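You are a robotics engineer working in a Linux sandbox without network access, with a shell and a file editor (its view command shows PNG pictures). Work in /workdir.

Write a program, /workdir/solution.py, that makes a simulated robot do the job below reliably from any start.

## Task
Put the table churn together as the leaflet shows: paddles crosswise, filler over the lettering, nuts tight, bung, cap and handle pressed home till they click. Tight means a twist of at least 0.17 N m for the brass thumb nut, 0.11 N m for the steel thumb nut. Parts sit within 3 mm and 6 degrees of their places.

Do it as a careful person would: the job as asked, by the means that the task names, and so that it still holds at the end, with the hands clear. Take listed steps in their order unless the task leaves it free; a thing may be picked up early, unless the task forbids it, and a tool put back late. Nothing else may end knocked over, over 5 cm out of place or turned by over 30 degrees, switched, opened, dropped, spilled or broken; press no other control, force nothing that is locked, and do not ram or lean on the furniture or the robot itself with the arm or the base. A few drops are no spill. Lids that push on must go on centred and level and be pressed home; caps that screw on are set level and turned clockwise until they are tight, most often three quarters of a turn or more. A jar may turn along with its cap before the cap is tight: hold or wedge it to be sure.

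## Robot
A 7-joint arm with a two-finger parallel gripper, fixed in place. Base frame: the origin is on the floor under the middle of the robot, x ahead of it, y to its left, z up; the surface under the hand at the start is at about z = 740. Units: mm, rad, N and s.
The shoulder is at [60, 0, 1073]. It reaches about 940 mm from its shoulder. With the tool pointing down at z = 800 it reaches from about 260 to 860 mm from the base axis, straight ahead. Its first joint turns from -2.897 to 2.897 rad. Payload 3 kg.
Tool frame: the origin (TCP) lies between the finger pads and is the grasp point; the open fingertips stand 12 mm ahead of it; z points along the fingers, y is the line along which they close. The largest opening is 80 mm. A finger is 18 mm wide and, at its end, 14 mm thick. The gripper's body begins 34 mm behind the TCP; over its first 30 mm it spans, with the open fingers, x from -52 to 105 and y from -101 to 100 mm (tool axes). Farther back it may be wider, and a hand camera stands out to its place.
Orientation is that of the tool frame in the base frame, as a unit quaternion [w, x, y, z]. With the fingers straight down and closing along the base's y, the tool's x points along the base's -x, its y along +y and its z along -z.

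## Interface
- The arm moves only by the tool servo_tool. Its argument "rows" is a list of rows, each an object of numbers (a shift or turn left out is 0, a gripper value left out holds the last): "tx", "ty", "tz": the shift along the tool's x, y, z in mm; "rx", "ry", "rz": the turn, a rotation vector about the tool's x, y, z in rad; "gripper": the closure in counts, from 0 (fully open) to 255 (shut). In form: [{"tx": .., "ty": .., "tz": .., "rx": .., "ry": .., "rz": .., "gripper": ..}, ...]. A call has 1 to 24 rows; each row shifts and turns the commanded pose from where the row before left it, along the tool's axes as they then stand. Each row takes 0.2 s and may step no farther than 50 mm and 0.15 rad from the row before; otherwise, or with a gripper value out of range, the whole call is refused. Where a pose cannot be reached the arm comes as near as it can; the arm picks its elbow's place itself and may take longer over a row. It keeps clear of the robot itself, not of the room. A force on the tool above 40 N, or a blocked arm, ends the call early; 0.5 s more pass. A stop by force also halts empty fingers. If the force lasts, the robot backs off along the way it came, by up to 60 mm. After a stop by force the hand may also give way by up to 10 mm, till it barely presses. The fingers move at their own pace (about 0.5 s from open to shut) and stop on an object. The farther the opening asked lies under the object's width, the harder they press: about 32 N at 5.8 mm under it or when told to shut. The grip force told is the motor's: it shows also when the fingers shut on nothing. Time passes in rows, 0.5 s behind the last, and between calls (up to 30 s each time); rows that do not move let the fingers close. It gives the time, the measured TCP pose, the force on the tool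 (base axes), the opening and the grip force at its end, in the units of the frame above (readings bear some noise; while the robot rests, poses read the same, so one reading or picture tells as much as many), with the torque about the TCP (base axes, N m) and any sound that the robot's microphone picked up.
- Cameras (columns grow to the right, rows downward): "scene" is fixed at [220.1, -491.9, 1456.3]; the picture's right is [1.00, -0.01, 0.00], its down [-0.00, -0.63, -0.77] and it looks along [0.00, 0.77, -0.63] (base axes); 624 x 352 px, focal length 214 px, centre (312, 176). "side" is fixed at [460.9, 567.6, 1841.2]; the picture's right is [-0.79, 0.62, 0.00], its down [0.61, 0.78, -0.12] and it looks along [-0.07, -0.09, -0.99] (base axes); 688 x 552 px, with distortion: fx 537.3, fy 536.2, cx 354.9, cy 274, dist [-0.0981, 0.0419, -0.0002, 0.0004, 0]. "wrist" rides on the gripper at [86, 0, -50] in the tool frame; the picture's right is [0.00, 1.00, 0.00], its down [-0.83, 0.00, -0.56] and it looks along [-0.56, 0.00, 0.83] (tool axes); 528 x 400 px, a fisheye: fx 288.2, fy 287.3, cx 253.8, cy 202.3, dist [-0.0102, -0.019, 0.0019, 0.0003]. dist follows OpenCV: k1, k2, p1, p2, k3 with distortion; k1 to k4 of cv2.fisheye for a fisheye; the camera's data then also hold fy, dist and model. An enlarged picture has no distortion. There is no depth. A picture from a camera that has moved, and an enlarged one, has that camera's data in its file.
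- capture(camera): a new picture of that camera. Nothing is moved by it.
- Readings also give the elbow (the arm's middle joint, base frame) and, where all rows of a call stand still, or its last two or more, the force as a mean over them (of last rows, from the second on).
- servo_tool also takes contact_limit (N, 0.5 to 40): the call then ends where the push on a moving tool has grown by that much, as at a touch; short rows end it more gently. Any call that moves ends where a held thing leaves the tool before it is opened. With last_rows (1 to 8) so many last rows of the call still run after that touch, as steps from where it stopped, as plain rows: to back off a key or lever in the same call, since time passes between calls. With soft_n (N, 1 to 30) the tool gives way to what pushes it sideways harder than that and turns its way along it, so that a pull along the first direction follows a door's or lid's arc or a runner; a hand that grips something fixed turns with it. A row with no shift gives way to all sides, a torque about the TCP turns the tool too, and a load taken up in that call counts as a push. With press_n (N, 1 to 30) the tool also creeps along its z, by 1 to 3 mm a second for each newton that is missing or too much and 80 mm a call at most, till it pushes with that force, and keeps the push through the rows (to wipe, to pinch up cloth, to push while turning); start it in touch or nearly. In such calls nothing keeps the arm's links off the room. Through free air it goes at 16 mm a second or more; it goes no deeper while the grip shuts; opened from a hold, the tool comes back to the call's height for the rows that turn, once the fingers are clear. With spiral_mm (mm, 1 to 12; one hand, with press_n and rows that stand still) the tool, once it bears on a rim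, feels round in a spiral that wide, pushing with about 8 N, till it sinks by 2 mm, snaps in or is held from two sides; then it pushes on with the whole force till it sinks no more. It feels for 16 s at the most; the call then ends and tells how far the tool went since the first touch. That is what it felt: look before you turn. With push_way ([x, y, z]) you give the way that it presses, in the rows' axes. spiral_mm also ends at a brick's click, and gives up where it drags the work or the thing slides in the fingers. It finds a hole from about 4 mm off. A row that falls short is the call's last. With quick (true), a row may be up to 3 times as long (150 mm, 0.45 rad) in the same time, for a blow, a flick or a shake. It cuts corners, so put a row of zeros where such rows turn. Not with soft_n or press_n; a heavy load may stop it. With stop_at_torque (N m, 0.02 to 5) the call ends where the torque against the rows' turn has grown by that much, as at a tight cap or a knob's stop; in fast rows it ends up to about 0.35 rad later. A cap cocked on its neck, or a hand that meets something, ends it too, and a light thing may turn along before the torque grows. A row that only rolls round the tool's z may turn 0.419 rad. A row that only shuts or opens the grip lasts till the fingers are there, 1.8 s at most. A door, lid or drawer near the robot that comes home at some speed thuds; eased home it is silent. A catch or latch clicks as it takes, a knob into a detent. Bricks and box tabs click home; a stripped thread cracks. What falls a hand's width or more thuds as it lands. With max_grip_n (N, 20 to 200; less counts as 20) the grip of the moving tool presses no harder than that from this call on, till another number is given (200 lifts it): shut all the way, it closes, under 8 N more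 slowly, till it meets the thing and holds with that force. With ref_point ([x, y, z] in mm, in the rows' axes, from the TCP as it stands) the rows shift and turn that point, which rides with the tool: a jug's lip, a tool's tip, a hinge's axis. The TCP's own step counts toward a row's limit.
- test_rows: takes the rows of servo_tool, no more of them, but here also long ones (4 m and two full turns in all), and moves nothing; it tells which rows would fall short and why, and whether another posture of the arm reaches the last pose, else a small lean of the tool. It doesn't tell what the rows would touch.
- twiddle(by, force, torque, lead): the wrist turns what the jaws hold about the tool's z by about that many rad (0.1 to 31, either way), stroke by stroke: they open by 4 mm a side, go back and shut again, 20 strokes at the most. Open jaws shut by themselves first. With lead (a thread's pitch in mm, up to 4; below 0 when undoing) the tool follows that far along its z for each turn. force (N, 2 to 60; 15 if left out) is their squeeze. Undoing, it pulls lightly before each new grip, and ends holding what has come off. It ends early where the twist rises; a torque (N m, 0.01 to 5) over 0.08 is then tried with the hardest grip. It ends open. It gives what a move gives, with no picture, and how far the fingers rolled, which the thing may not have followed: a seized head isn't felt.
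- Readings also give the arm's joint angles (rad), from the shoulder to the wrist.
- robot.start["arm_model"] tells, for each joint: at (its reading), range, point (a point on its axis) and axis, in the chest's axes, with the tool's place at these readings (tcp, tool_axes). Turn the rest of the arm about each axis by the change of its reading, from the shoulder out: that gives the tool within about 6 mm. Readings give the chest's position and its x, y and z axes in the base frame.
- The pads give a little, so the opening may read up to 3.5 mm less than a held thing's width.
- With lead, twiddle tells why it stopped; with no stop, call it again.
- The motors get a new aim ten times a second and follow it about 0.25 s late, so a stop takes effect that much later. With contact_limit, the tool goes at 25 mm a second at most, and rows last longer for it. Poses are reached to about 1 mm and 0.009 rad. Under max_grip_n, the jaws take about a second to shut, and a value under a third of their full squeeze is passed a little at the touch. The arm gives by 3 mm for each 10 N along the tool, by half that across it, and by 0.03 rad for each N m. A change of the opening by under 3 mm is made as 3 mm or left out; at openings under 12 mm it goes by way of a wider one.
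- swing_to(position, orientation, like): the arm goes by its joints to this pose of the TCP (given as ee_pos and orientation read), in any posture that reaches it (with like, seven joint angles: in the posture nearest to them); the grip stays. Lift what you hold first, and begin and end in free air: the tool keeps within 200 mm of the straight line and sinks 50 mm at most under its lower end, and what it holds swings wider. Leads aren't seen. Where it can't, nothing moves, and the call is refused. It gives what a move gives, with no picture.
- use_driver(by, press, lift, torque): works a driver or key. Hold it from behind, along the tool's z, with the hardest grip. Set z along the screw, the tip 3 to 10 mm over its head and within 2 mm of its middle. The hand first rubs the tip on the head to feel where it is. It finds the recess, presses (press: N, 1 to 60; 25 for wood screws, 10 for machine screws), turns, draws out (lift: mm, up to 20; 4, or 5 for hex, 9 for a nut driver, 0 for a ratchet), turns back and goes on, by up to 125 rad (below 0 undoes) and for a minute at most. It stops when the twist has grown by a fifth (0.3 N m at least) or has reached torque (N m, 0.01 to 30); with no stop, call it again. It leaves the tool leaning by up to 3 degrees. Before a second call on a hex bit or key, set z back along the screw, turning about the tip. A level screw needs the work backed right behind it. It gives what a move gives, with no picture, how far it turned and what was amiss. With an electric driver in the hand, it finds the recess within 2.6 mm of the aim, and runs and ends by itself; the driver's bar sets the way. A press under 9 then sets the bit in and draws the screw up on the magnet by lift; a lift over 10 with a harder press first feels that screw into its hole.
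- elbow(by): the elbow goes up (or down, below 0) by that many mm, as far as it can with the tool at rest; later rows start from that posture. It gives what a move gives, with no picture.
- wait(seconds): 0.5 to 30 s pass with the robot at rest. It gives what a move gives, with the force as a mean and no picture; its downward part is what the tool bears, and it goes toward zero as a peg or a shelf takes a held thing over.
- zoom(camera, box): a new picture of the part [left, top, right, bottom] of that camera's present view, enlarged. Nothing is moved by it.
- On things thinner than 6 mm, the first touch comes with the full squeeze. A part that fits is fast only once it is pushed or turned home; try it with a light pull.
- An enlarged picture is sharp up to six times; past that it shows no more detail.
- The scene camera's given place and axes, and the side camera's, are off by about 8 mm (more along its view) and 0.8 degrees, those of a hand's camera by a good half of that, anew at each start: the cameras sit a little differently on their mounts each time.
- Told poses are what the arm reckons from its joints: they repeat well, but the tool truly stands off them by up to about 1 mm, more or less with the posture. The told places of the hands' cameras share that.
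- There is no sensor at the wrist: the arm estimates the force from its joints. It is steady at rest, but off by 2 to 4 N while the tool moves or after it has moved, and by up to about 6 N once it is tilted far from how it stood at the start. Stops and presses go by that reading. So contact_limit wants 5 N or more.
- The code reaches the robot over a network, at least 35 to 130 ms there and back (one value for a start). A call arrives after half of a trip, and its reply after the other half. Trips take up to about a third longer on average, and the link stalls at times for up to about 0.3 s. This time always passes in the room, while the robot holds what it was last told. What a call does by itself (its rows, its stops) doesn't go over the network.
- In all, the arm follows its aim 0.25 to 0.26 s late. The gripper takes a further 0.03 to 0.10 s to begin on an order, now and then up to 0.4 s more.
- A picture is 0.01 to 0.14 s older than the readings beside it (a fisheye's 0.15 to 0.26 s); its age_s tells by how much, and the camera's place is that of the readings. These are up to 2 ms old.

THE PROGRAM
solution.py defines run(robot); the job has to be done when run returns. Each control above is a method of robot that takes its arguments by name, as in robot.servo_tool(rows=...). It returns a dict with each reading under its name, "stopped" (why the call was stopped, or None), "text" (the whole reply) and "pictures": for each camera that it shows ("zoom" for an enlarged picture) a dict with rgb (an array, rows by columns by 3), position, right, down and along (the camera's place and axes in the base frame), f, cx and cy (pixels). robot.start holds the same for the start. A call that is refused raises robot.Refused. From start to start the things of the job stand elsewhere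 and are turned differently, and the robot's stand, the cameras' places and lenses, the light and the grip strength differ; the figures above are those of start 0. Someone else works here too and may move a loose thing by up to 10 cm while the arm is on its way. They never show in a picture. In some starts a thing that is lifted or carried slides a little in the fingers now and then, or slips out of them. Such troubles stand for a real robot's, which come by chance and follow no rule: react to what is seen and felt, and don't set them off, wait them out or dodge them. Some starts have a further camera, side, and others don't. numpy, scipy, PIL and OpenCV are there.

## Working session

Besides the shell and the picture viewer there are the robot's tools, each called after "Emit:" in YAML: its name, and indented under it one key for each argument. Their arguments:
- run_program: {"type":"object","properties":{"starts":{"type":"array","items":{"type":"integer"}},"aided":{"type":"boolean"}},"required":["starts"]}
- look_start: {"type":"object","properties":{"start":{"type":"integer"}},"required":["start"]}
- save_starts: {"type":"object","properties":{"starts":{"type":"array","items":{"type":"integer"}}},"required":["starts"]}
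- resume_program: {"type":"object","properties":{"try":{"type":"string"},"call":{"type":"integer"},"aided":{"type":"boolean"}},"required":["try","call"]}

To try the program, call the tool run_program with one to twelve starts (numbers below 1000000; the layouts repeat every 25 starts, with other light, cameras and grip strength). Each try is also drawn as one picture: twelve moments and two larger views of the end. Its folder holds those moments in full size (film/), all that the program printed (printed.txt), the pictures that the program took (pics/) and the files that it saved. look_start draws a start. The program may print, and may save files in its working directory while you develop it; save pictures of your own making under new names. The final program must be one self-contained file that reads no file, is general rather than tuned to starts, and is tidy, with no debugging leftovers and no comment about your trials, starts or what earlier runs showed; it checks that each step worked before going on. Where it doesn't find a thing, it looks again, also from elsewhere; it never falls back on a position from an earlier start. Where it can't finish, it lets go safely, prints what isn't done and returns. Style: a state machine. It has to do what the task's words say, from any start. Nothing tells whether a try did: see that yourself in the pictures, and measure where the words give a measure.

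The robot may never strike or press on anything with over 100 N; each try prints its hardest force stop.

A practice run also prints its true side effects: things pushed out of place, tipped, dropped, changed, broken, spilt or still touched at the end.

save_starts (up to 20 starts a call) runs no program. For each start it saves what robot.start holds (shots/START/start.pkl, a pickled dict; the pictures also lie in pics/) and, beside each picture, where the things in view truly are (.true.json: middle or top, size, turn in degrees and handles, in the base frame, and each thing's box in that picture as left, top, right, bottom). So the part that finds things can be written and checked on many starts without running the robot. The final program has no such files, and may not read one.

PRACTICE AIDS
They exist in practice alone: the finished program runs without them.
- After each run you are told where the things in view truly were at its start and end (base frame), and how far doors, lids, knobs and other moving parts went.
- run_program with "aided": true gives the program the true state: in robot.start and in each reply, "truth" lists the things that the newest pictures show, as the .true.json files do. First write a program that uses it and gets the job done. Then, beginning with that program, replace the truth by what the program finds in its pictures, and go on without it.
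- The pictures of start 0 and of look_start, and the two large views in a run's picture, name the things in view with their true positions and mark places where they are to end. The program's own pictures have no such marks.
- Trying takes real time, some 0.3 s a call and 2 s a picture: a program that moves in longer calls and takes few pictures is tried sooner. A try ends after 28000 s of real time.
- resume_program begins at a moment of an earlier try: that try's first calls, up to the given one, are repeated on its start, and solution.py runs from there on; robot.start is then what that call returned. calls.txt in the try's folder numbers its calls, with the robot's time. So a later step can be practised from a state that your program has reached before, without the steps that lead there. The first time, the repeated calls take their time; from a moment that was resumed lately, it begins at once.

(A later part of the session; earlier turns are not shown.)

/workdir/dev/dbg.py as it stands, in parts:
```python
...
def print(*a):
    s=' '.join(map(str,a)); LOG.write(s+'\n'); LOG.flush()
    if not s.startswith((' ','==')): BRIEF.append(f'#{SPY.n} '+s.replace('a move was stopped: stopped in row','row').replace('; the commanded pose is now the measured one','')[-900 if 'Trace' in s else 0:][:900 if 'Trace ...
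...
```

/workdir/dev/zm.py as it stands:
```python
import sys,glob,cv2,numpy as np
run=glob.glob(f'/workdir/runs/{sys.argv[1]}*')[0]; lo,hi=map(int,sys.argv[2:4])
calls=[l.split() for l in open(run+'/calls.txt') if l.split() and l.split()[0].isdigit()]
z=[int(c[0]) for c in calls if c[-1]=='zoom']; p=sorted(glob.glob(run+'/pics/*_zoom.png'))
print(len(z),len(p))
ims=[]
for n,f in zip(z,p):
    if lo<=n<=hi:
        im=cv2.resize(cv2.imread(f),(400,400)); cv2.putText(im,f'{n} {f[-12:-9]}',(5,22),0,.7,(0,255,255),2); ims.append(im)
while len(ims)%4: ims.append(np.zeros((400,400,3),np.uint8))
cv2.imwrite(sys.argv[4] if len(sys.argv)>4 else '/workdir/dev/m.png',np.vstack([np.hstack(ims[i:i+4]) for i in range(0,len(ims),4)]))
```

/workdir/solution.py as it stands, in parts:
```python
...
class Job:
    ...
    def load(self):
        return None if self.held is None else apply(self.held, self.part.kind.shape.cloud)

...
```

View /workdir/dev/m.png

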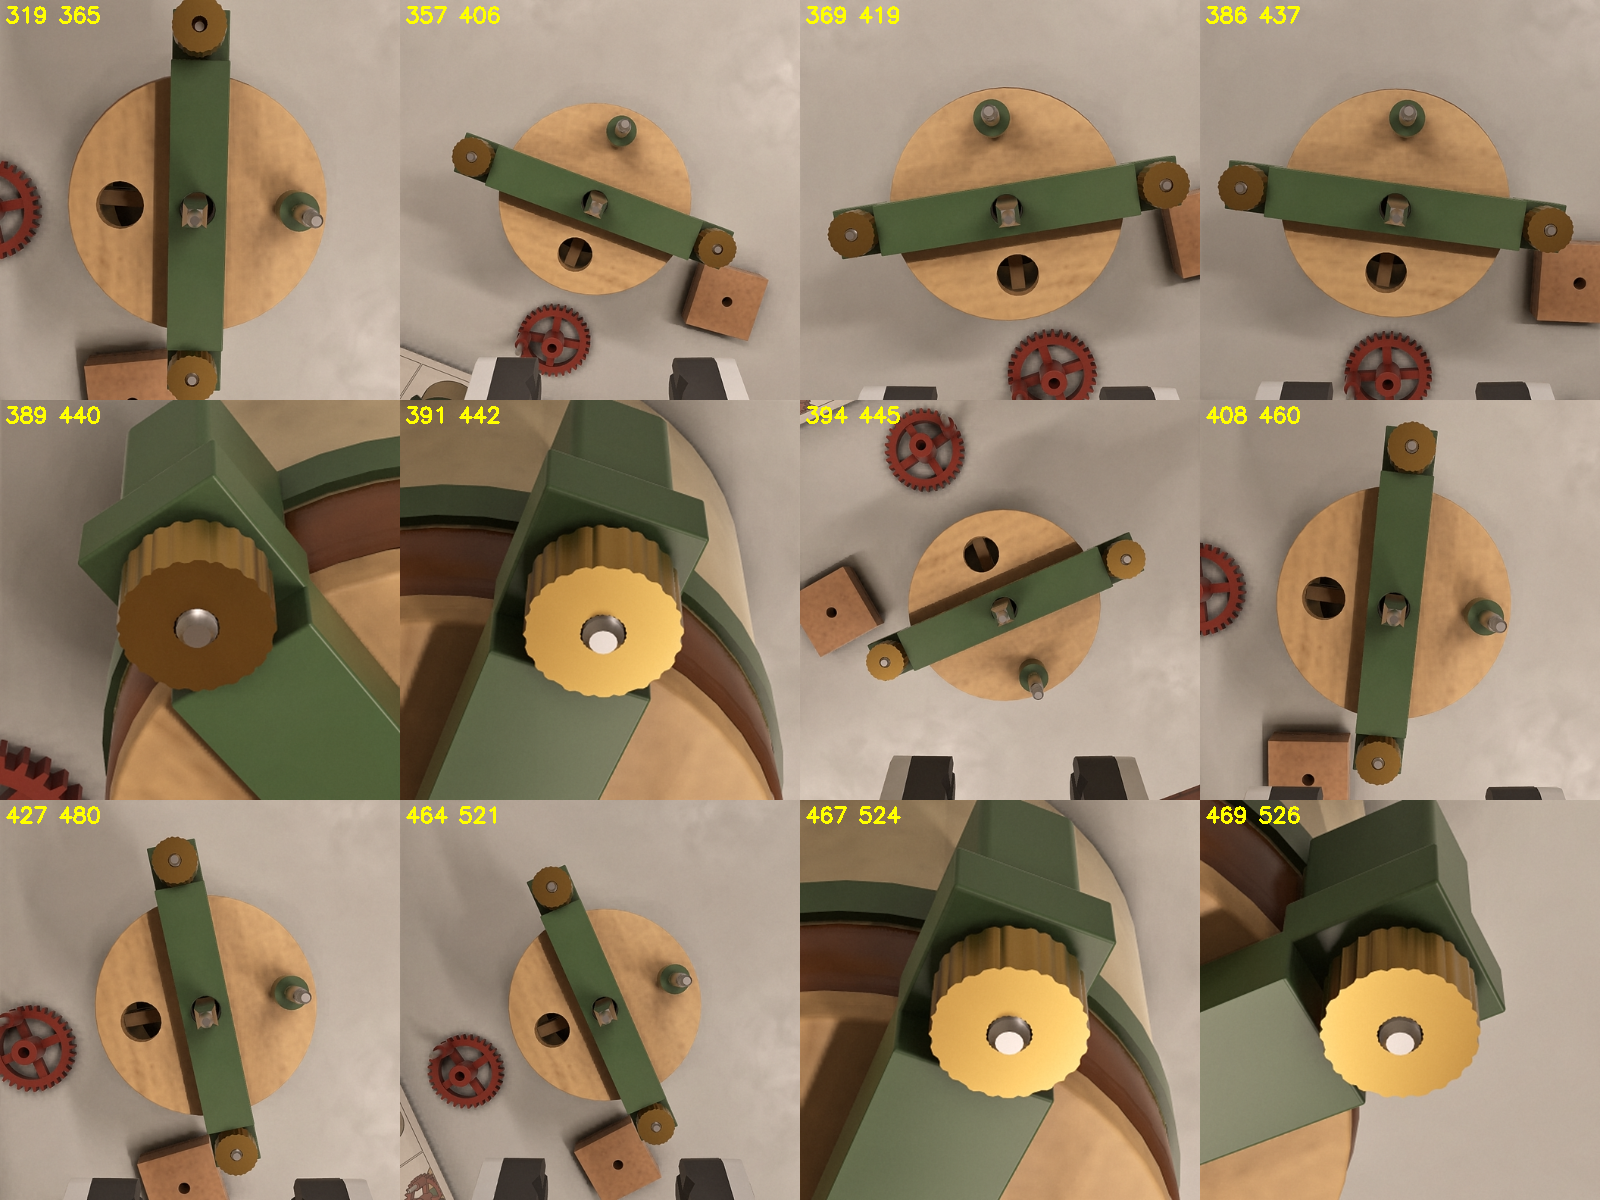

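```bash
cd /workdir/dev; python3 - <<'E'
import json,glob,numpy as np
run='/workdir/runs/054_start120'
calls=[l.split() for l in open(run+'/calls.txt') if l.split() and l.split()[0].isdigit()]
z=[int(c[0]) for c in calls if c[-1]=='zoom']; p=sorted(glob.glob(run+'/pics/*_zoom.json'))
for n,f in zip(z,p):
    if 470<=n<=700:
        j=json.load(open(f)); P=np.array(j['position']); a=np.array(j['along']); t=(860-P[2])/a[2]
        print(n,np.round(P+t*a)[:2],end='; ')
E
echo; grep -n "def make_room\|def slide\|def shift_churn\|class State" -A28 ../solution.py | sed -n 1,60p; python3 zm.py 054_start123 440 500 m.png
```

```text
471 [597. -18.]; 474 [609. -22.]; 479 [446. 186.]; 487 [614. -64.]; 489 [ 615. -124.]; 490 [ 615. -124.]; 500 [612. -92.]; 503 [646. -90.]; 505 [642. -89.]; 509 [516. 230.]; 516 [600. -63.]; 518 [ 617. -123.]; 519 [ 617. -123.]; 529 [611. -89.]; 532 [621. -86.]; 534 [608. -77.]; 539 [675.  54.]; 546 [596. -66.]; 548 [ 611. -123.]; 549 [ 611. -123.]; 560 [612. -89.]; 562 [637. -83.]; 564 [613. -60.]; 566 [607. -89.]; 578 [ 566. -115.]; 584 [643.  58.]; 594 [608.  22.]; 604 [575. 133.]; 611 [507. -93.]; 614 [ 541. -145.]; 615 [ 541. -145.]; 625 [ 575. -115.]; 628 [ 545. -108.]; 630 [524. -97.]; 635 [ 386. -325.]; 642 [ 523. -150.]; 644 [508. -93.]; 645 [508. -93.]; 654 [ 577. -116.]; 696 [ 572. -114.]; 698 [533. -94.]; 700 [508. -98.]; 
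1190:class State(Enum):
1191-    SURVEY = auto()
1192-    STUDY_CROCK = auto()
1193-    NEXT_STEP = auto()
1194-    FIND = auto()
1195-    SHIFT_CHURN = auto()
1196-    RESTAGE = auto()
1197-    PICK = auto()
1198-    MOUNT = auto()
1199-    SECURE = auto()
1200-    CHECK = auto()
1201-    EASE_NUTS = auto()
1202-    CENTRE_SPINDLE = auto()
1203-    REWORK = auto()
1204-    RECOVER = auto()
1205-    FINISH = auto()
1206-    END = auto()
1207-
1208-
1209-PLAY = 9.0      # how much wider than a part the fingers open
1210-HOVER = 45.0
1211-ATTEMPTS = 10   # at one step
1212-UPRIGHT = 0.25  # the tilt up to which a part counts as standing
1213-LAST_TURNS = 1.2            # that a nut makes under a torque limit
1214-LIGHT, SNUG = 0.08, 0.12    # twists on a nut that runs freely, and on one that just clamps
1215-
1216-
1217-def backed_off(tool, distance):
1218-    return shifted(tool, -distance * tool[:3, 2])
--
1751:    def shift_churn(self):
1752-        """Slides the churn by a lug."""
1753-        arm = self.arm
1754-        self.follow_churn()
1755-        self.grasp, shift = self.plan_shift()
1756-        arm.grip(self.grasp.width + PLAY)
1757-        self.go(backed_off(self.grasp.tool, HOVER))
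1758-        self.close_on(self.grasp)
1759-        arm.move(shifted(arm.tool, shift), speed=4)
1760-        carry(self.churn(), pose(shift))
1761-        arm.grip(self.grasp.width + PLAY)
1762-        arm.move(backed_off(arm.tool, HOVER), speed=10, rest=0)
1763-        self.follow_churn()
1764-        return State.FIND
1765-
1766-    def take(self):
1767-        """Measures the part, a lying one from above too, and grips and lifts it, unless it lies the other way round."""
1768-        part, arm, grasp, before = self.part, self.arm, self.grasp, self.part.frame
1769-        points = outline(part.kind.shape, before, 35 if part.kind is SPINDLE else 10)
1770-        arm.grip(grasp.width + PLAY)
1771-        views = [self.look_at(points, 300, yaw_of(grasp.tool @ DOWN), 0.1, self.in_the_way(part))] if tilt_of(before) > 0.5 else []
1772-        self.go(shifted(backed_off(grasp.tool, 25), (HOVER - 25) * Z))
1773-        if not self.measure_loose(part, [*views, arm.look(points)]):
1774-            raise Trouble('the part is not where it was seen')
1775-        if gap(before, part.frame)[1] > 1:
1776-            return False
1777-        tool = part.frame @ inverse(before) @ grasp.tool
1778-        if part.kind is not SPINDLE or tilt_of(before) > 0.5:
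1779-            tool = spun(pose((*tool[:2, 3], grasp.tool[2, 3]), grasp.tool[:3, :3]), yaw_of(part.frame @ inverse(before)))
157 157
```

View /workdir/dev/m.png

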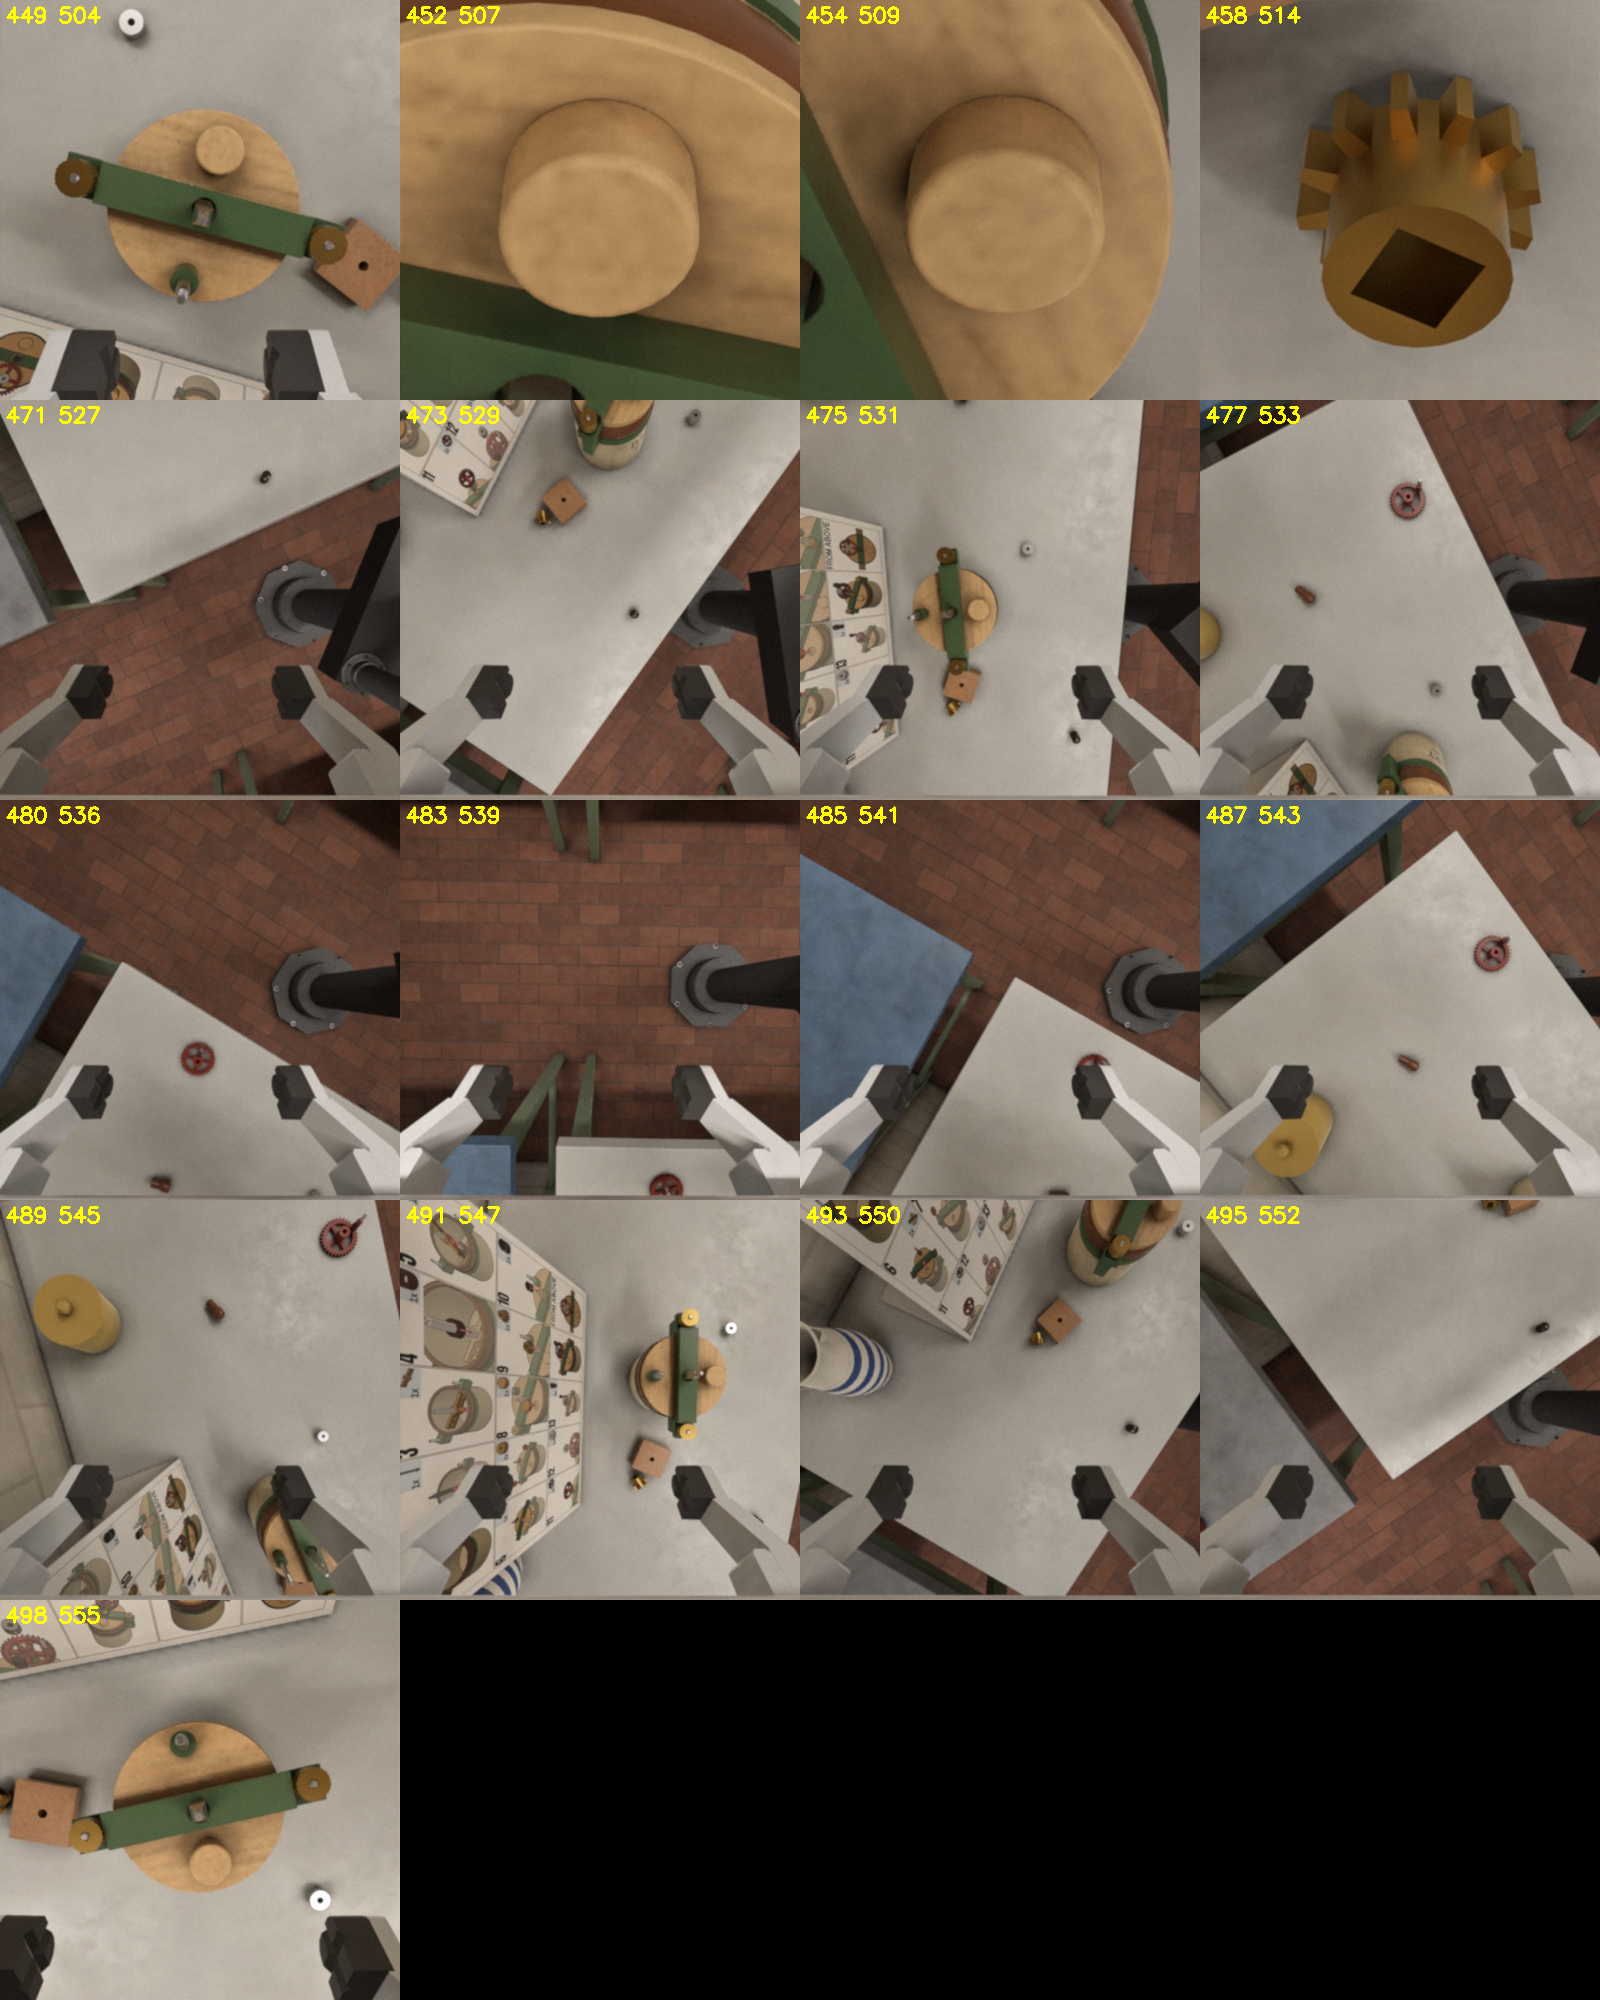

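```bash
cd /workdir; grep -n "clicks" solution.py; grep -n "def push" -A16 solution.py
```

```text
760:        self.robot, self.clicks = robot, 0
777:        self.clicks += 'snap' in str(reply.get('heard')) or 'click' in str(reply.get('heard'))
883:            if not self.clicks:
1006:    PRESS = auto()      # pressed home till it clicks
1895:            if proud < -4 and not arm.clicks:
1924:        arm.clicks = 0
2041:        if not arm.clicks:
2050:        if step.finish is Finish.PRESS and not self.arm.clicks:
2098:        allowed = 6 if self.step.finish is Finish.PRESS and self.arm.clicks else 3
880:    def push(self):
881-        """Pushes straight down, harder each time, till a click has been heard."""
882-        for force in (14.0, 20.0, 26.0, 32.0):
883-            if not self.clicks:
884-                depth = 9 + 0.6 * force
885-                self.feel(shifted(self.tool, -depth * Z), force, depth / 23)
886-
887-    def viewpoint(self, target, distance, yaw, slant):
888-        """The tool pose that looks at the target from that far, slanted so much from the vertical."""
889-        tool = pointing_down(target, yaw, slant - tilt_of(self.mount))
890-        return shifted(tool, target - apply(tool @ self.mount, distance * Z))
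891-
892-    def look(self, points=None, load=None):
893-        """An enlarged picture that takes in the points, or the widest one; a load is a shape and its pose in the hand."""
894-        frame, size, middle = np.array(self.lens['rgb'].shape[1::-1]), 380.0, np.array([self.lens['cx'], self.lens['cy']])
895-        if points is not None:
896-            seen = apply(inverse(self.tool @ self.mount), points)
```

Emit:
run_program:
  starts: [124,125,126,127,128,129]

```text
start 124: the program ran to its end; ended at 633 s after 276 calls; force stops 2, the hardest at 40 N; side effects: none; picture: runs/055_start124/film.png
truly, at the start (base frame, mm): churn crock middle [433.0, 421.0, 804.0], turned -42.0 degrees; churn spindle middle [403.0, 597.0, 821.0], turned -9.0 degrees; churn paddle middle [547.0, 501.0, 752.0], turned -86.0 degrees; churn paddle middle [331.0, 310.0, 752.0], turned 68.0 degrees; paddle collar middle [155.0, 683.0, 747.0], turned 20.0 degrees; churn lid middle [655.0, 296.0, 767.0], turned -66.0 degrees; churn pinion middle [118.0, 641.0, 750.0], turned 24.0 degrees; crank wheel middle [504.0, 173.0, 760.0], turned -79.0 degrees; brass thumb nut middle [177.0, 491.0, 747.0], turned -137.0 degrees; brass thumb nut middle [358.0, 209.0, 747.0], turned -39.0 degrees; spindle cap middle [304.0, 622.0, 748.0], turned -113.0 degrees; steel thumb nut middle [628.0, 137.0, 746.0], turned -9.0 degrees; crank handle middle [683.0, 92.0, 750.0], turned 83.0 degrees; filler bung middle [257.0, 576.0, 752.0], turned -34.0 degrees
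truly, at the end (base frame, mm): churn crock middle [433.0, 421.0, 804.0], turned -42.0 degrees; churn spindle middle [432.0, 421.0, 824.0], turned -42.0 degrees; churn paddle middle [227.0, 740.0, 752.0], turned -55.0 degrees; churn paddle middle [432.0, 422.0, 782.0], turned 138.0 degrees; paddle collar middle [433.0, 421.0, 801.0], turned -22.0 degrees; churn lid middle [655.0, 296.0, 767.0], turned -66.0 degrees; churn pinion middle [118.0, 641.0, 750.0], turned 24.0 degrees; crank wheel middle [504.0, 173.0, 760.0], turned -79.0 degrees; brass thumb nut middle [177.0, 491.0, 747.0], turned -137.0 degrees; brass thumb nut middle [358.0, 209.0, 747.0], turned -39.0 degrees; spindle cap middle [304.0, 622.0, 748.0], turned -113.0 degrees; steel thumb nut middle [628.0, 137.0, 746.0], turned -9.0 degrees; crank handle middle [683.0, 92.0, 750.0], turned 83.0 degrees; filler bung middle [257.0, 576.0, 752.0], turned -34.0 degrees; spindle holder middle [404.0, 601.0, 749.0], turned -24.0 degrees; dairy pitcher middle [360.0, 991.0, 820.0], turned 105.0 degrees
second paddle: the arm fell short of its goal
second paddle: the arm fell short of its goal
second paddle: a move was stopped: stopped in row 6: the force on the tool passed its limit at 40 N (the readings are from after the stop); the commanded pose is now the measured one
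second paddle: the arm fell short of its goal
second paddle: a move was stopped: stopped in row 6: the force on the tool passed its limit at 40 N (the readings are from after the stop); the commanded pose is now the measured one
second paddle: the arm fell short of its goal
second paddle: the arm fell short of its goal
second paddle: the arm fell short of its goal
second paddle: the arm fell short of its goal
second paddle: the arm fell short of its goal
second paddle: the arm fell short of its goal
Not done: second paddle, lid, first brass nut, second brass nut, bung, pinion, cap, wheel, steel nut, handle.

start 125: the program ran to its end; ended at 1869 s after 768 calls; force stops 0; side effects: none; picture: runs/055_start125/film.png
truly, at the start (base frame, mm): churn crock middle [515.0, 509.0, 804.0], turned 175.0 degrees; churn spindle middle [382.0, 635.0, 821.0], turned -47.0 degrees; churn paddle middle [331.0, 786.0, 752.0], turned -46.0 degrees; churn paddle middle [176.0, 628.0, 752.0], turned 133.0 degrees; paddle collar middle [449.0, 331.0, 747.0], turned 157.0 degrees; churn lid middle [674.0, 219.0, 767.0], turned 151.0 degrees; churn pinion middle [321.0, 610.0, 750.0], turned 135.0 degrees; crank wheel middle [511.0, 284.0, 760.0], turned -122.0 degrees; brass thumb nut middle [329.0, 537.0, 747.0], turned -165.0 degrees; brass thumb nut middle [420.0, 373.0, 747.0], turned 63.0 degrees; spindle cap middle [256.0, 510.0, 748.0], turned -86.0 degrees; steel thumb nut middle [652.0, 55.0, 746.0], turned -98.0 degrees; crank handle middle [771.0, 378.0, 750.0], turned 174.0 degrees; filler bung middle [253.0, 424.0, 752.0], turned -74.0 degrees
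truly, at the end (base frame, mm): churn crock middle [527.0, 506.0, 804.0], turned 174.0 degrees; churn spindle middle [526.0, 506.0, 824.0], turned -95.0 degrees; churn paddle middle [526.0, 507.0, 820.0], turned -95.0 degrees; churn paddle middle [526.0, 506.0, 782.0], turned -5.0 degrees; paddle collar middle [526.0, 507.0, 801.0], turned 170.0 degrees; churn lid middle [527.0, 507.0, 867.0], turned 174.0 degrees; churn pinion middle [527.0, 506.0, 872.0], turned 175.0 degrees; crank wheel middle [522.0, 461.0, 882.0], turned 118.0 degrees; brass thumb nut middle [604.0, 498.0, 859.0], turned 16.0 degrees; brass thumb nut middle [449.0, 514.0, 859.0], turned -20.0 degrees; spindle cap middle [526.0, 506.0, 897.0], turned -107.0 degrees; steel thumb nut middle [523.0, 461.0, 889.0], turned -15.0 degrees; crank handle middle [509.0, 485.0, 907.0], turned -61.0 degrees; filler bung middle [531.0, 544.0, 852.0], turned -80.0 degrees; table churn leaflet middle [715.0, 647.0, 873.0], turned -45.0 degrees; spindle holder middle [385.0, 637.0, 749.0], turned -62.0 degrees
wheel: the part is not where it was seen
The churn is put together.

start 126: the program ran to its end; ended at 2025 s after 788 calls; force stops 1, the hardest at 100 N; side effects: none; picture: runs/055_start126/film.png
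truly, at the start (base frame, mm): churn crock middle [502.0, 382.0, 804.0], turned -32.0 degrees; churn spindle middle [498.0, 596.0, 821.0], turned -32.0 degrees; churn paddle middle [292.0, 585.0, 752.0], turned 34.0 degrees; churn paddle middle [350.0, 318.0, 752.0], turned 100.0 degrees; paddle collar middle [191.0, 568.0, 747.0], turned 80.0 degrees; churn lid middle [872.0, 172.0, 767.0], turned -152.0 degrees; churn pinion middle [436.0, 621.0, 750.0], turned 62.0 degrees; crank wheel middle [687.0, 322.0, 760.0], turned 88.0 degrees; brass thumb nut middle [460.0, 265.0, 747.0], turned -47.0 degrees; brass thumb nut middle [609.0, 447.0, 747.0], turned 171.0 degrees; spindle cap middle [356.0, 526.0, 748.0], turned 166.0 degrees; steel thumb nut middle [553.0, 145.0, 746.0], turned -19.0 degrees; crank handle middle [602.0, 118.0, 750.0], turned 130.0 degrees; filler bung middle [656.0, 466.0, 752.0], turned 141.0 degrees
truly, at the end (base frame, mm): churn crock middle [499.0, 379.0, 804.0], turned -29.0 degrees; churn spindle middle [498.0, 379.0, 824.0], turned -27.0 degrees; churn paddle middle [498.0, 380.0, 820.0], turned 62.0 degrees; churn paddle middle [499.0, 379.0, 782.0], turned 153.0 degrees; paddle collar middle [499.0, 379.0, 801.0], turned 26.0 degrees; churn lid middle [498.0, 379.0, 867.0], turned -29.0 degrees; churn pinion middle [499.0, 379.0, 872.0], turned -27.0 degrees; crank wheel middle [520.0, 419.0, 882.0], turned -94.0 degrees; brass thumb nut middle [567.0, 342.0, 859.0], turned -158.0 degrees; brass thumb nut middle [430.0, 417.0, 859.0], turned 68.0 degrees; spindle cap middle [499.0, 379.0, 897.0], turned 140.0 degrees; steel thumb nut middle [520.0, 419.0, 889.0], turned 12.0 degrees; crank handle middle [518.0, 392.0,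 907.0], turned -94.0 degrees; filler bung middle [480.0, 347.0, 852.0], turned 141.0 degrees; spindle holder middle [501.0, 598.0, 749.0], turned -47.0 degrees; table churn leaflet middle [754.0, 581.0, 873.0], turned -42.0 degrees
lid: the part has slipped out of the fingers
The churn is put together.

start 127: the program ran to its end; ended at 1568 s after 723 calls; force stops 0; side effects: none; picture: runs/055_start127/film.png
truly, at the start (base frame, mm): churn crock middle [542.0, 436.0, 804.0], turned 44.0 degrees; churn spindle middle [472.0, 614.0, 821.0], turned -51.0 degrees; churn paddle middle [218.0, 624.0, 752.0], turned -112.0 degrees; churn paddle middle [385.0, 745.0, 752.0], turned 111.0 degrees; paddle collar middle [405.0, 305.0, 747.0], turned 98.0 degrees; churn lid middle [852.0, 279.0, 767.0], turned -76.0 degrees; churn pinion middle [402.0, 646.0, 750.0], turned -21.0 degrees; crank wheel middle [672.0, 193.0, 760.0], turned 172.0 degrees; brass thumb nut middle [353.0, 535.0, 747.0], turned -157.0 degrees; brass thumb nut middle [369.0, 458.0, 747.0], turned -82.0 degrees; spindle cap middle [616.0, 532.0, 748.0], turned -99.0 degrees; steel thumb nut middle [530.0, 212.0, 746.0], turned 0.0 degrees; crank handle middle [636.0, 322.0, 750.0], turned -19.0 degrees; filler bung middle [285.0, 506.0, 752.0], turned -68.0 degrees
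truly, at the end (base frame, mm): churn crock middle [542.0, 436.0, 804.0], turned 44.0 degrees; churn spindle middle [542.0, 436.0, 824.0], turned -136.0 degrees; churn paddle middle [542.0, 437.0, 782.0], turned -137.0 degrees; churn paddle middle [541.0, 436.0, 820.0], turned 134.0 degrees; paddle collar middle [542.0, 437.0, 801.0], turned 97.0 degrees; churn lid middle [852.0, 279.0, 767.0], turned -76.0 degrees; churn pinion middle [402.0, 646.0, 750.0], turned -21.0 degrees; crank wheel middle [672.0, 193.0, 760.0], turned 172.0 degrees; brass thumb nut middle [353.0, 535.0, 747.0], turned -157.0 degrees; brass thumb nut middle [369.0, 458.0, 747.0], turned -82.0 degrees; spindle cap middle [616.0, 532.0, 748.0], turned -99.0 degrees; steel thumb nut middle [530.0, 212.0, 746.0], turned 0.0 degrees; crank handle middle [636.0, 322.0, 750.0], turned -19.0 degrees; filler bung middle [285.0, 506.0, 752.0], turned -68.0 degrees; spindle holder middle [476.0, 615.0, 749.0], turned -66.0 degrees; table churn leaflet middle [706.0, 643.0, 873.0], turned -49.0 degrees
spindle: not found: crock, spindle
spindle: not found: crock, spindle
lid: there is no way to take the part and mount it
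lid: there is no way to take the part and mount it
lid: there is no way to take the part and mount it
lid: there is no way to take the part and mount it
lid: there is no way to take the part and mount it
lid: there is no way to take the part and mount it
lid: there is no way to take the part and mount it
lid: there is no way to take the part and mount it
lid: there is no way to take the part and mount it
lid: there is no way to take the part and mount it
lid: there is no way to take the part and mount it
Not done: lid, first brass nut, second brass nut, bung, pinion, cap, wheel, steel nut, handle.

start 128: the program ran to its end; ended at 1981 s after 797 calls; force stops 0; side effects: none; picture: runs/055_start128/film.png
truly, at the start (base frame, mm): churn crock middle [479.0, 275.0, 804.0], turned 3.0 degrees; churn spindle middle [402.0, 563.0, 821.0], turned -24.0 degrees; churn paddle middle [182.0, 595.0, 752.0], turned 123.0 degrees; churn paddle middle [387.0, 731.0, 752.0], turned 148.0 degrees; paddle collar middle [618.0, 387.0, 747.0], turned -94.0 degrees; churn lid middle [742.0, 234.0, 767.0], turned 37.0 degrees; churn pinion middle [366.0, 475.0, 750.0], turned -68.0 degrees; crank wheel middle [684.0, 18.0, 760.0], turned -72.0 degrees; brass thumb nut middle [659.0, 435.0, 747.0], turned -21.0 degrees; brass thumb nut middle [214.0, 329.0, 747.0], turned -101.0 degrees; spindle cap middle [481.0, 491.0, 748.0], turned -129.0 degrees; steel thumb nut middle [613.0, 153.0, 746.0], turned -75.0 degrees; crank handle middle [593.0, 65.0, 750.0], turned 64.0 degrees; filler bung middle [410.0, 437.0, 752.0], turned -57.0 degrees
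truly, at the end (base frame, mm): churn crock middle [474.0, 274.0, 804.0], turned 2.0 degrees; churn spindle middle [474.0, 274.0, 824.0], turned 2.0 degrees; churn paddle middle [474.0, 273.0, 782.0], turned 2.0 degrees; churn paddle middle [474.0, 273.0, 820.0], turned 92.0 degrees; paddle collar middle [474.0, 273.0, 801.0], turned -89.0 degrees; churn lid middle [474.0, 273.0, 867.0], turned 2.0 degrees; churn pinion middle [475.0, 274.0, 872.0], turned -88.0 degrees; crank wheel middle [472.0, 319.0, 882.0], turned -63.0 degrees; brass thumb nut middle [396.0, 272.0, 859.0], turned 45.0 degrees; brass thumb nut middle [552.0, 276.0, 859.0], turned 164.0 degrees; spindle cap middle [474.0, 274.0, 897.0], turned -157.0 degrees; steel thumb nut middle [472.0, 319.0, 889.0], turned -24.0 degrees; crank handle middle [485.0, 295.0, 907.0], turned 75.0 degrees; filler bung middle [475.0, 237.0, 852.0], turned -41.0 degrees; spindle holder middle [405.0, 566.0, 749.0], turned -39.0 degrees; table churn leaflet middle [700.0, 588.0, 873.0], turned -43.0 degrees
second brass nut: the part is not where it was seen
The churn is put together.

start 129: the program ran to its end; ended at 1886 s after 727 calls; force stops 0; side effects: none; picture: runs/055_start129/film.png
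truly, at the start (base frame, mm): churn crock middle [382.0, 421.0, 804.0], turned -41.0 degrees; churn spindle middle [314.0, 600.0, 821.0], turned -54.0 degrees; churn paddle middle [250.0, 739.0, 752.0], turned 95.0 degrees; churn paddle middle [159.0, 479.0, 752.0], turned -57.0 degrees; paddle collar middle [281.0, 505.0, 747.0], turned -150.0 degrees; churn lid middle [688.0, 249.0, 767.0], turned -109.0 degrees; churn pinion middle [583.0, 413.0, 750.0], turned 66.0 degrees; crank wheel middle [537.0, 124.0, 760.0], turned -27.0 degrees; brass thumb nut middle [97.0, 597.0, 747.0], turned 13.0 degrees; brass thumb nut middle [537.0, 281.0, 747.0], turned 112.0 degrees; spindle cap middle [337.0, 699.0, 748.0], turned -172.0 degrees; steel thumb nut middle [368.0, 196.0, 746.0], turned -158.0 degrees; crank handle middle [614.0, 79.0, 750.0], turned 91.0 degrees; filler bung middle [253.0, 394.0, 752.0], turned 139.0 degrees; spindle holder middle [318.0, 602.0, 749.0], turned -69.0 degrees
truly, at the end (base frame, mm): churn crock middle [380.0, 421.0, 804.0], turned -43.0 degrees; churn spindle middle [380.0, 421.0, 824.0], turned -133.0 degrees; churn paddle middle [380.0, 420.0, 820.0], turned 46.0 degrees; churn paddle middle [380.0, 421.0, 782.0], turned -43.0 degrees; paddle collar middle [380.0, 421.0, 801.0], turned -161.0 degrees; churn lid middle [380.0, 421.0, 867.0], turned -43.0 degrees; churn pinion middle [380.0, 421.0, 872.0], turned 47.0 degrees; crank wheel middle [411.0, 454.0, 882.0], turned -107.0 degrees; brass thumb nut middle [322.0, 474.0, 859.0], turned 0.0 degrees; brass thumb nut middle [437.0, 368.0, 859.0], turned 148.0 degrees; spindle cap middle [380.0, 421.0, 897.0], turned 174.0 degrees; steel thumb nut middle [412.0, 455.0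, 889.0], turned -137.0 degrees; crank handle middle [404.0, 428.0, 907.0], turned 58.0 degrees; filler bung middle [355.0, 394.0, 852.0], turned 164.0 degrees; spindle holder middle [317.0, 602.0, 749.0], turned -69.0 degrees; table churn leaflet middle [623.0, 671.0, 873.0], turned -41.0 degrees
The churn is put together.
```

```bash
cd /workdir; ls src; wc -l src/*; sed -n 690,925p solution.py
```

```text
p0_base.py
p1_shapes.py
p2_vision.py
p3_arm.py
p4_parts.py
p5_table.py
p6_job.py
   109 src/p0_base.py
   301 src/p1_shapes.py
   198 src/p2_vision.py
   297 src/p3_arm.py
   136 src/p4_parts.py
   146 src/p5_table.py
  1009 src/p6_job.py
  2196 total
def in_reach(tool, limit=FULL_STRETCH, least=(-0.35, 0.0)):
    """Whether the arm takes that pose within that stretch and with at least those wrist angles."""
    return 270 < stretch(tool) <= limit and all(np.greater(wrist_angles(tool), least))


def drawn_in(tool, limit):
    """The pose moved toward the shoulder's axis as far as the arm is too short for it."""
    for _ in range(3):
        tool = shifted(tool, -max(stretch(tool) - limit, 0) * heading(bearing(tool[:3, 3])))
    return tool


def arc(start, goal, limit):
    """The way round the shoulder from start to goal."""
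    a, b = to_polar(start), to_polar(goal)
    b[0] = a[0] + wrapped(b[0] - a[0])
    return lambda share: drawn_in(from_polar(a + share * (b - a)), limit)


def straight(start, goal):
    swing = rotation_vector(start[:3, :3].T @ goal[:3, :3])
    return lambda share: pose(start[:3, 3] + share * (goal[:3, 3] - start[:3, 3]), start[:3, :3] @ rotation(share * swing))


def gap(a, b):
    """Distance and angle between two poses."""
    return np.linalg.norm(a[:3, 3] - b[:3, 3]), np.linalg.norm(rotation_vector(a[:3, :3].T @ b[:3, :3]))


def rows_through(poses):
    steps = [inverse(a) @ b for a, b in zip(poses, poses[1:])]
    return [dict(zip(('tx', 'ty', 'tz', 'rx', 'ry', 'rz'), map(float, (*s[:3, 3], *rotation_vector(s[:3, :3])))))
            for s in steps]


def grip_row(opening):
    return {'gripper': round(255 * (1 - min(opening, OPEN) / OPEN))}


@lru_cache(maxsize=None)
def hand_boxes(opening):
    return np.array([(b.x, b.y, b.z) for b in (*hand_shape(opening).solids, *UPPER_HAND)], float)


def height_over_table(tool, opening):
    return tool[2, 3] + (hand_boxes(round(opening)) * tool[2, :3, None]).min(2).sum(1).min() - TABLE


def clearance(tool, opening, cloud, load=None):
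    """The least distance of hand, wrist and load from the obstacle points and the table, up to 22 mm."""
    boxes, least = hand_boxes(round(opening)), height_over_table(tool, opening) + 1
    if load is not None:
        boxes = np.concatenate([boxes, [np.c_[load.min(0), load.max(0)]]])
        least = min(least, apply(tool, load)[:, 2].min() - TABLE)
    local = apply(inverse(tool), cloud)
    for axis, low, high in zip(range(3), boxes[..., 0].min(0), boxes[..., 1].max(0)):
        local = local[abs(local[:, axis] - (low + high) / 2) < (high - low) / 2 + 22]
    outside = np.maximum(np.maximum(boxes[..., 0] - local[:, None], local[:, None] - boxes[..., 1]), 0)
    least = min(least, np.sqrt((outside ** 2).sum(2).min(initial=22 ** 2)))
    for a, b, radius in arm_links(tool) if least > 0 else ():
        high = cloud[cloud[:, 2] > min(a[2], b[2]) - radius - 22] - a
        share = np.clip(high @ (b - a) / ((b - a) @ (b - a)), 0, 1)[:, None]
        least = min(least, np.linalg.norm(high - share * (b - a), axis=1).min(initial=1e3) - radius)
    return least


class Arm:
    """Moves the robot and takes its pictures."""

    def __init__(self, robot):
        self.robot, self.clicks = robot, 0
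        self.lens = robot.start['pictures']['wrist']
        self._note(robot.start)
        self.told_mount = inverse(self.tool) @ self._camera(self.lens)
        if 'arm_model' in robot.start:
            axes = squared_up(np.array(robot.start['arm_model']['tool_axes']) @ robot.start['chest axes']).T
            self.told_mount = inverse(pose(self.tool[:3, 3], axes)) @ self._camera(self.lens)
        self.mount = self.told_mount.copy()

    @staticmethod
    def _camera(picture):
        return pose(picture['position'], squared_up([picture['right'], picture['down'], picture['along']]).T)

    def _note(self, reply):
        w, x, y, z = reply['orientation']
        self.reply, self.tool = reply, pose(reply['ee_pos'], Rotation.from_quat([x, y, z, w]).as_matrix())
        self.opening = reply['grip_width']
        self.clicks += 'snap' in str(reply.get('heard')) or 'click' in str(reply.get('heard'))

    def call(self, control, **arguments):
        try:
            self._note(getattr(self.robot, control)(**arguments))
        except self.robot.Refused as refusal:
            raise Trouble(f'{control} was refused: {refusal}') from refusal
        if 'left the tool' in str(self.reply['stopped']):
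            raise Trouble('the part has slipped out of the fingers')
        return self.reply

    def grip(self, opening):
        self.call('servo_tool', rows=[grip_row(opening), {}])

    def spin(self, start, angle, width):
        """One stroke on a free-running nut of that width: open, back to the start, shut and turn clockwise by the angle."""
        count, back = int(np.ceil(abs(angle) / 0.4)), yaw_of(inverse(self.tool) @ start)
        rows = [grip_row(width + NUT_PLAY)] + [{'rz': float(back / count)}] * count + rows_through([self.tool @ turn(Z, back), start])
        rows += [{}, grip_row(0)] + [{'rz': float(angle / count)}] * count + [{}]
        if stopped := self.call('servo_tool', rows=rows)['stopped']:
            raise Trouble(f'the nut was not turned: {stopped}')
        if abs(self.opening - width) > 3:
            raise Trouble('the nut is not between the fingers')

    def follow(self, path, speed=42.0, rest=1):
        """Runs along a path in free air, easing in and out and sinking slowly; speed is in mm a row."""
        shares = np.linspace(0, 1, 17)
        poses = [path(share) for share in shares]
        steps = [(*gap(a, b), a[2, 3] - b[2, 3]) for a, b in zip(poses, poses[1:])]
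        costs = np.r_[0, np.cumsum(np.divide(steps, (speed, 0.13, SINKING)).max(1) + 1e-6)]
        calls = int(np.ceil(costs[-1] / 17))
        paces = np.r_[0, 0.25, 0.6, np.ones(max(0, int(np.ceil(costs[-1] / calls - 1.7)))), 0.6, 0.25]
        for index in range(calls):
            marks = np.interp((index + paces.cumsum() / paces.sum()) / calls * costs[-1], costs, shares)
            stopped = self.call('servo_tool', rows=rows_through([path(mark) for mark in marks]) + [{}] * rest)['stopped']
            if stopped:
                raise Trouble(f'a move was stopped: {stopped}')

    def move(self, goal, speed=20.0, rest=3):
        """Goes straight to the goal; after a full rest it has to be there."""
        for _ in range(2):
            self.follow(straight(self.tool, goal), speed, rest)
            if rest < 3 or max(np.divide(gap(self.tool, goal), (3.5, 0.035))) < 1:
                return
            if any('leant on' in reading for reading in self.reply):
                break
        raise Trouble('the arm fell short of its goal')

    def rise(self, height):
        """Goes slowly straight up, out from among the parts."""
        self.move(shifted(self.tool, height * Z), speed=10, rest=0)

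    def lift_elbow(self):
        if abs(self.reply['joint angles'][2]) > 0.6:
            self.call('elbow', by=60.0)

    def unwind(self):
        """Rises high over the table and goes by the joints into the plain posture with the elbow up, if there is a way."""
        angle = bearing(self.tool[:3, 3])
        goal = pointing_down(place_at(angle, 570, 1090), angle + 0.8)
        self.move(drawn_in(shifted(self.tool, max(0, goal[2, 3] - self.tool[2, 3]) * Z), FULL_STRETCH), speed=30, rest=1)
        x, y, z, w = Rotation.from_matrix(goal[:3, :3]).as_quat().tolist()
        with suppress(Trouble):
            self.call('swing_to', position=goal[:3, 3].tolist(), orientation=[w, x, y, z],
                      like=[float(angle), 0.3, 0.0, 1.9, 0.0, 1.0, -0.8])

    def hop(self, goal, cloud, load):
        """Goes up, across and down, no higher than the obstacles ask, and tells whether it got there."""
        limit = max(EASY_STRETCH, min(stretch(self.tool), 718), stretch(goal))
        for height in max(self.tool[2, 3], goal[2, 3]) + np.arange(0, 320, 20):
            a, b = (shifted(end, (height - end[2, 3]) * Z) for end in (self.tool, goal))
            across = arc(a, b, limit)
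            count = int(max(np.divide(gap(a, b), (14, 0.12)))) + 2
            if all(clearance(across(share), self.opening, cloud, load) > 12 for share in np.linspace(0, 1, count)):
                break
        for end in (across(0), across(1)):
            if max(np.divide(gap(self.tool, end), (2, 0.02))) > 1 and gap(end, goal)[0] > 8:
                self.follow(arc(self.tool, end, limit))
                self.lift_elbow()
                if gap(self.tool, end)[0] > 60:
                    return False
        self.follow(arc(self.tool, goal, limit + 1), rest=3)
        self.lift_elbow()
        return max(np.divide(gap(self.tool, goal), (15, 0.08))) < 1

    def travel(self, goal, cloud, load=None):
        """Goes over the obstacles to the goal; where the joints are wound up, it unwinds them first."""
        joints = self.reply['joint angles']
        if abs(joints[2]) > 1.2 or abs(joints[4]) > 1.7 or not self.hop(goal, cloud, load):
            self.unwind()
            if not self.hop(goal, cloud, load):
                raise Trouble('the arm does not get there')

    def feel(self, goal, limit=7.0, step=1.0):
        """Creeps toward the goal and tells whether it touched something on the way."""
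        count = max(1, int(np.ceil(max(np.divide(gap(self.tool, goal), (step, 0.02))))))
        path = straight(self.tool, goal)
        rows = rows_through([path(share) for share in np.linspace(0, 1, count + 1)])
        for end in range((count - 1) % 24 + 1, count + 1, 24):
            if self.call('servo_tool', rows=rows[max(0, end - 24):end], contact_limit=limit)['stopped']:
                return True
        return False

    def push(self):
        """Pushes straight down, harder each time, till a click has been heard."""
        for force in (14.0, 20.0, 26.0, 32.0):
            if not self.clicks:
                depth = 9 + 0.6 * force
                self.feel(shifted(self.tool, -depth * Z), force, depth / 23)

    def viewpoint(self, target, distance, yaw, slant):
        """The tool pose that looks at the target from that far, slanted so much from the vertical."""
        tool = pointing_down(target, yaw, slant - tilt_of(self.mount))
        return shifted(tool, target - apply(tool @ self.mount, distance * Z))

    def look(self, points=None, load=None):
        """An enlarged picture that takes in the points, or the widest one; a load is a shape and its pose in the hand."""
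        frame, size, middle = np.array(self.lens['rgb'].shape[1::-1]), 380.0, np.array([self.lens['cx'], self.lens['cy']])
        if points is not None:
            seen = apply(inverse(self.tool @ self.mount), points)
            off_axis = np.arctan2(np.linalg.norm(seen[:, :2], axis=1), seen[:, 2])
            pixels = np.clip(middle + self.lens['f'] * off_axis[:, None] * unit(seen[:, :2]), 0, frame)
            size, middle = np.clip(np.ptp(pixels, axis=0).max(), 88, size), (pixels.min(0) + pixels.max(0)) / 2
        corner = np.clip(middle - size / 2, 0, frame - size)
        picture = self.robot.zoom(camera='wrist', box=[float(v) for v in (*corner, *(corner + size))])['pictures']['zoom']
        self.tool = pose(self.tool[:3, 3], (self._camera(picture) @ inverse(self.told_mount))[:3, :3])
        return View(picture, self.tool, self.opening, self.mount, load)


# ---------------------------------------------------------------- the parts and the leaflet's steps

@dataclass
class Pinch:
    """The line or face on which a leaning hand may take a part; with no axis to close along, it is round there."""
    low: tuple
    high: tuple
    width: float
    axis: np.ndarray = None
    play: float = 0.0       # how far off that axis the fingers may close on an upright part
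    floor: float = 0.0      # the height of the part's own shoulder that the fingertips have to clear

    def points(self):
        return np.array(list(product(*[spaced(a, b, 1) for a, b in zip(self.low, self.high)])))


@dataclass(eq=False)
class Kind:
    """A sort of part and how it is gripped, in its own axes."""
    name: str
```

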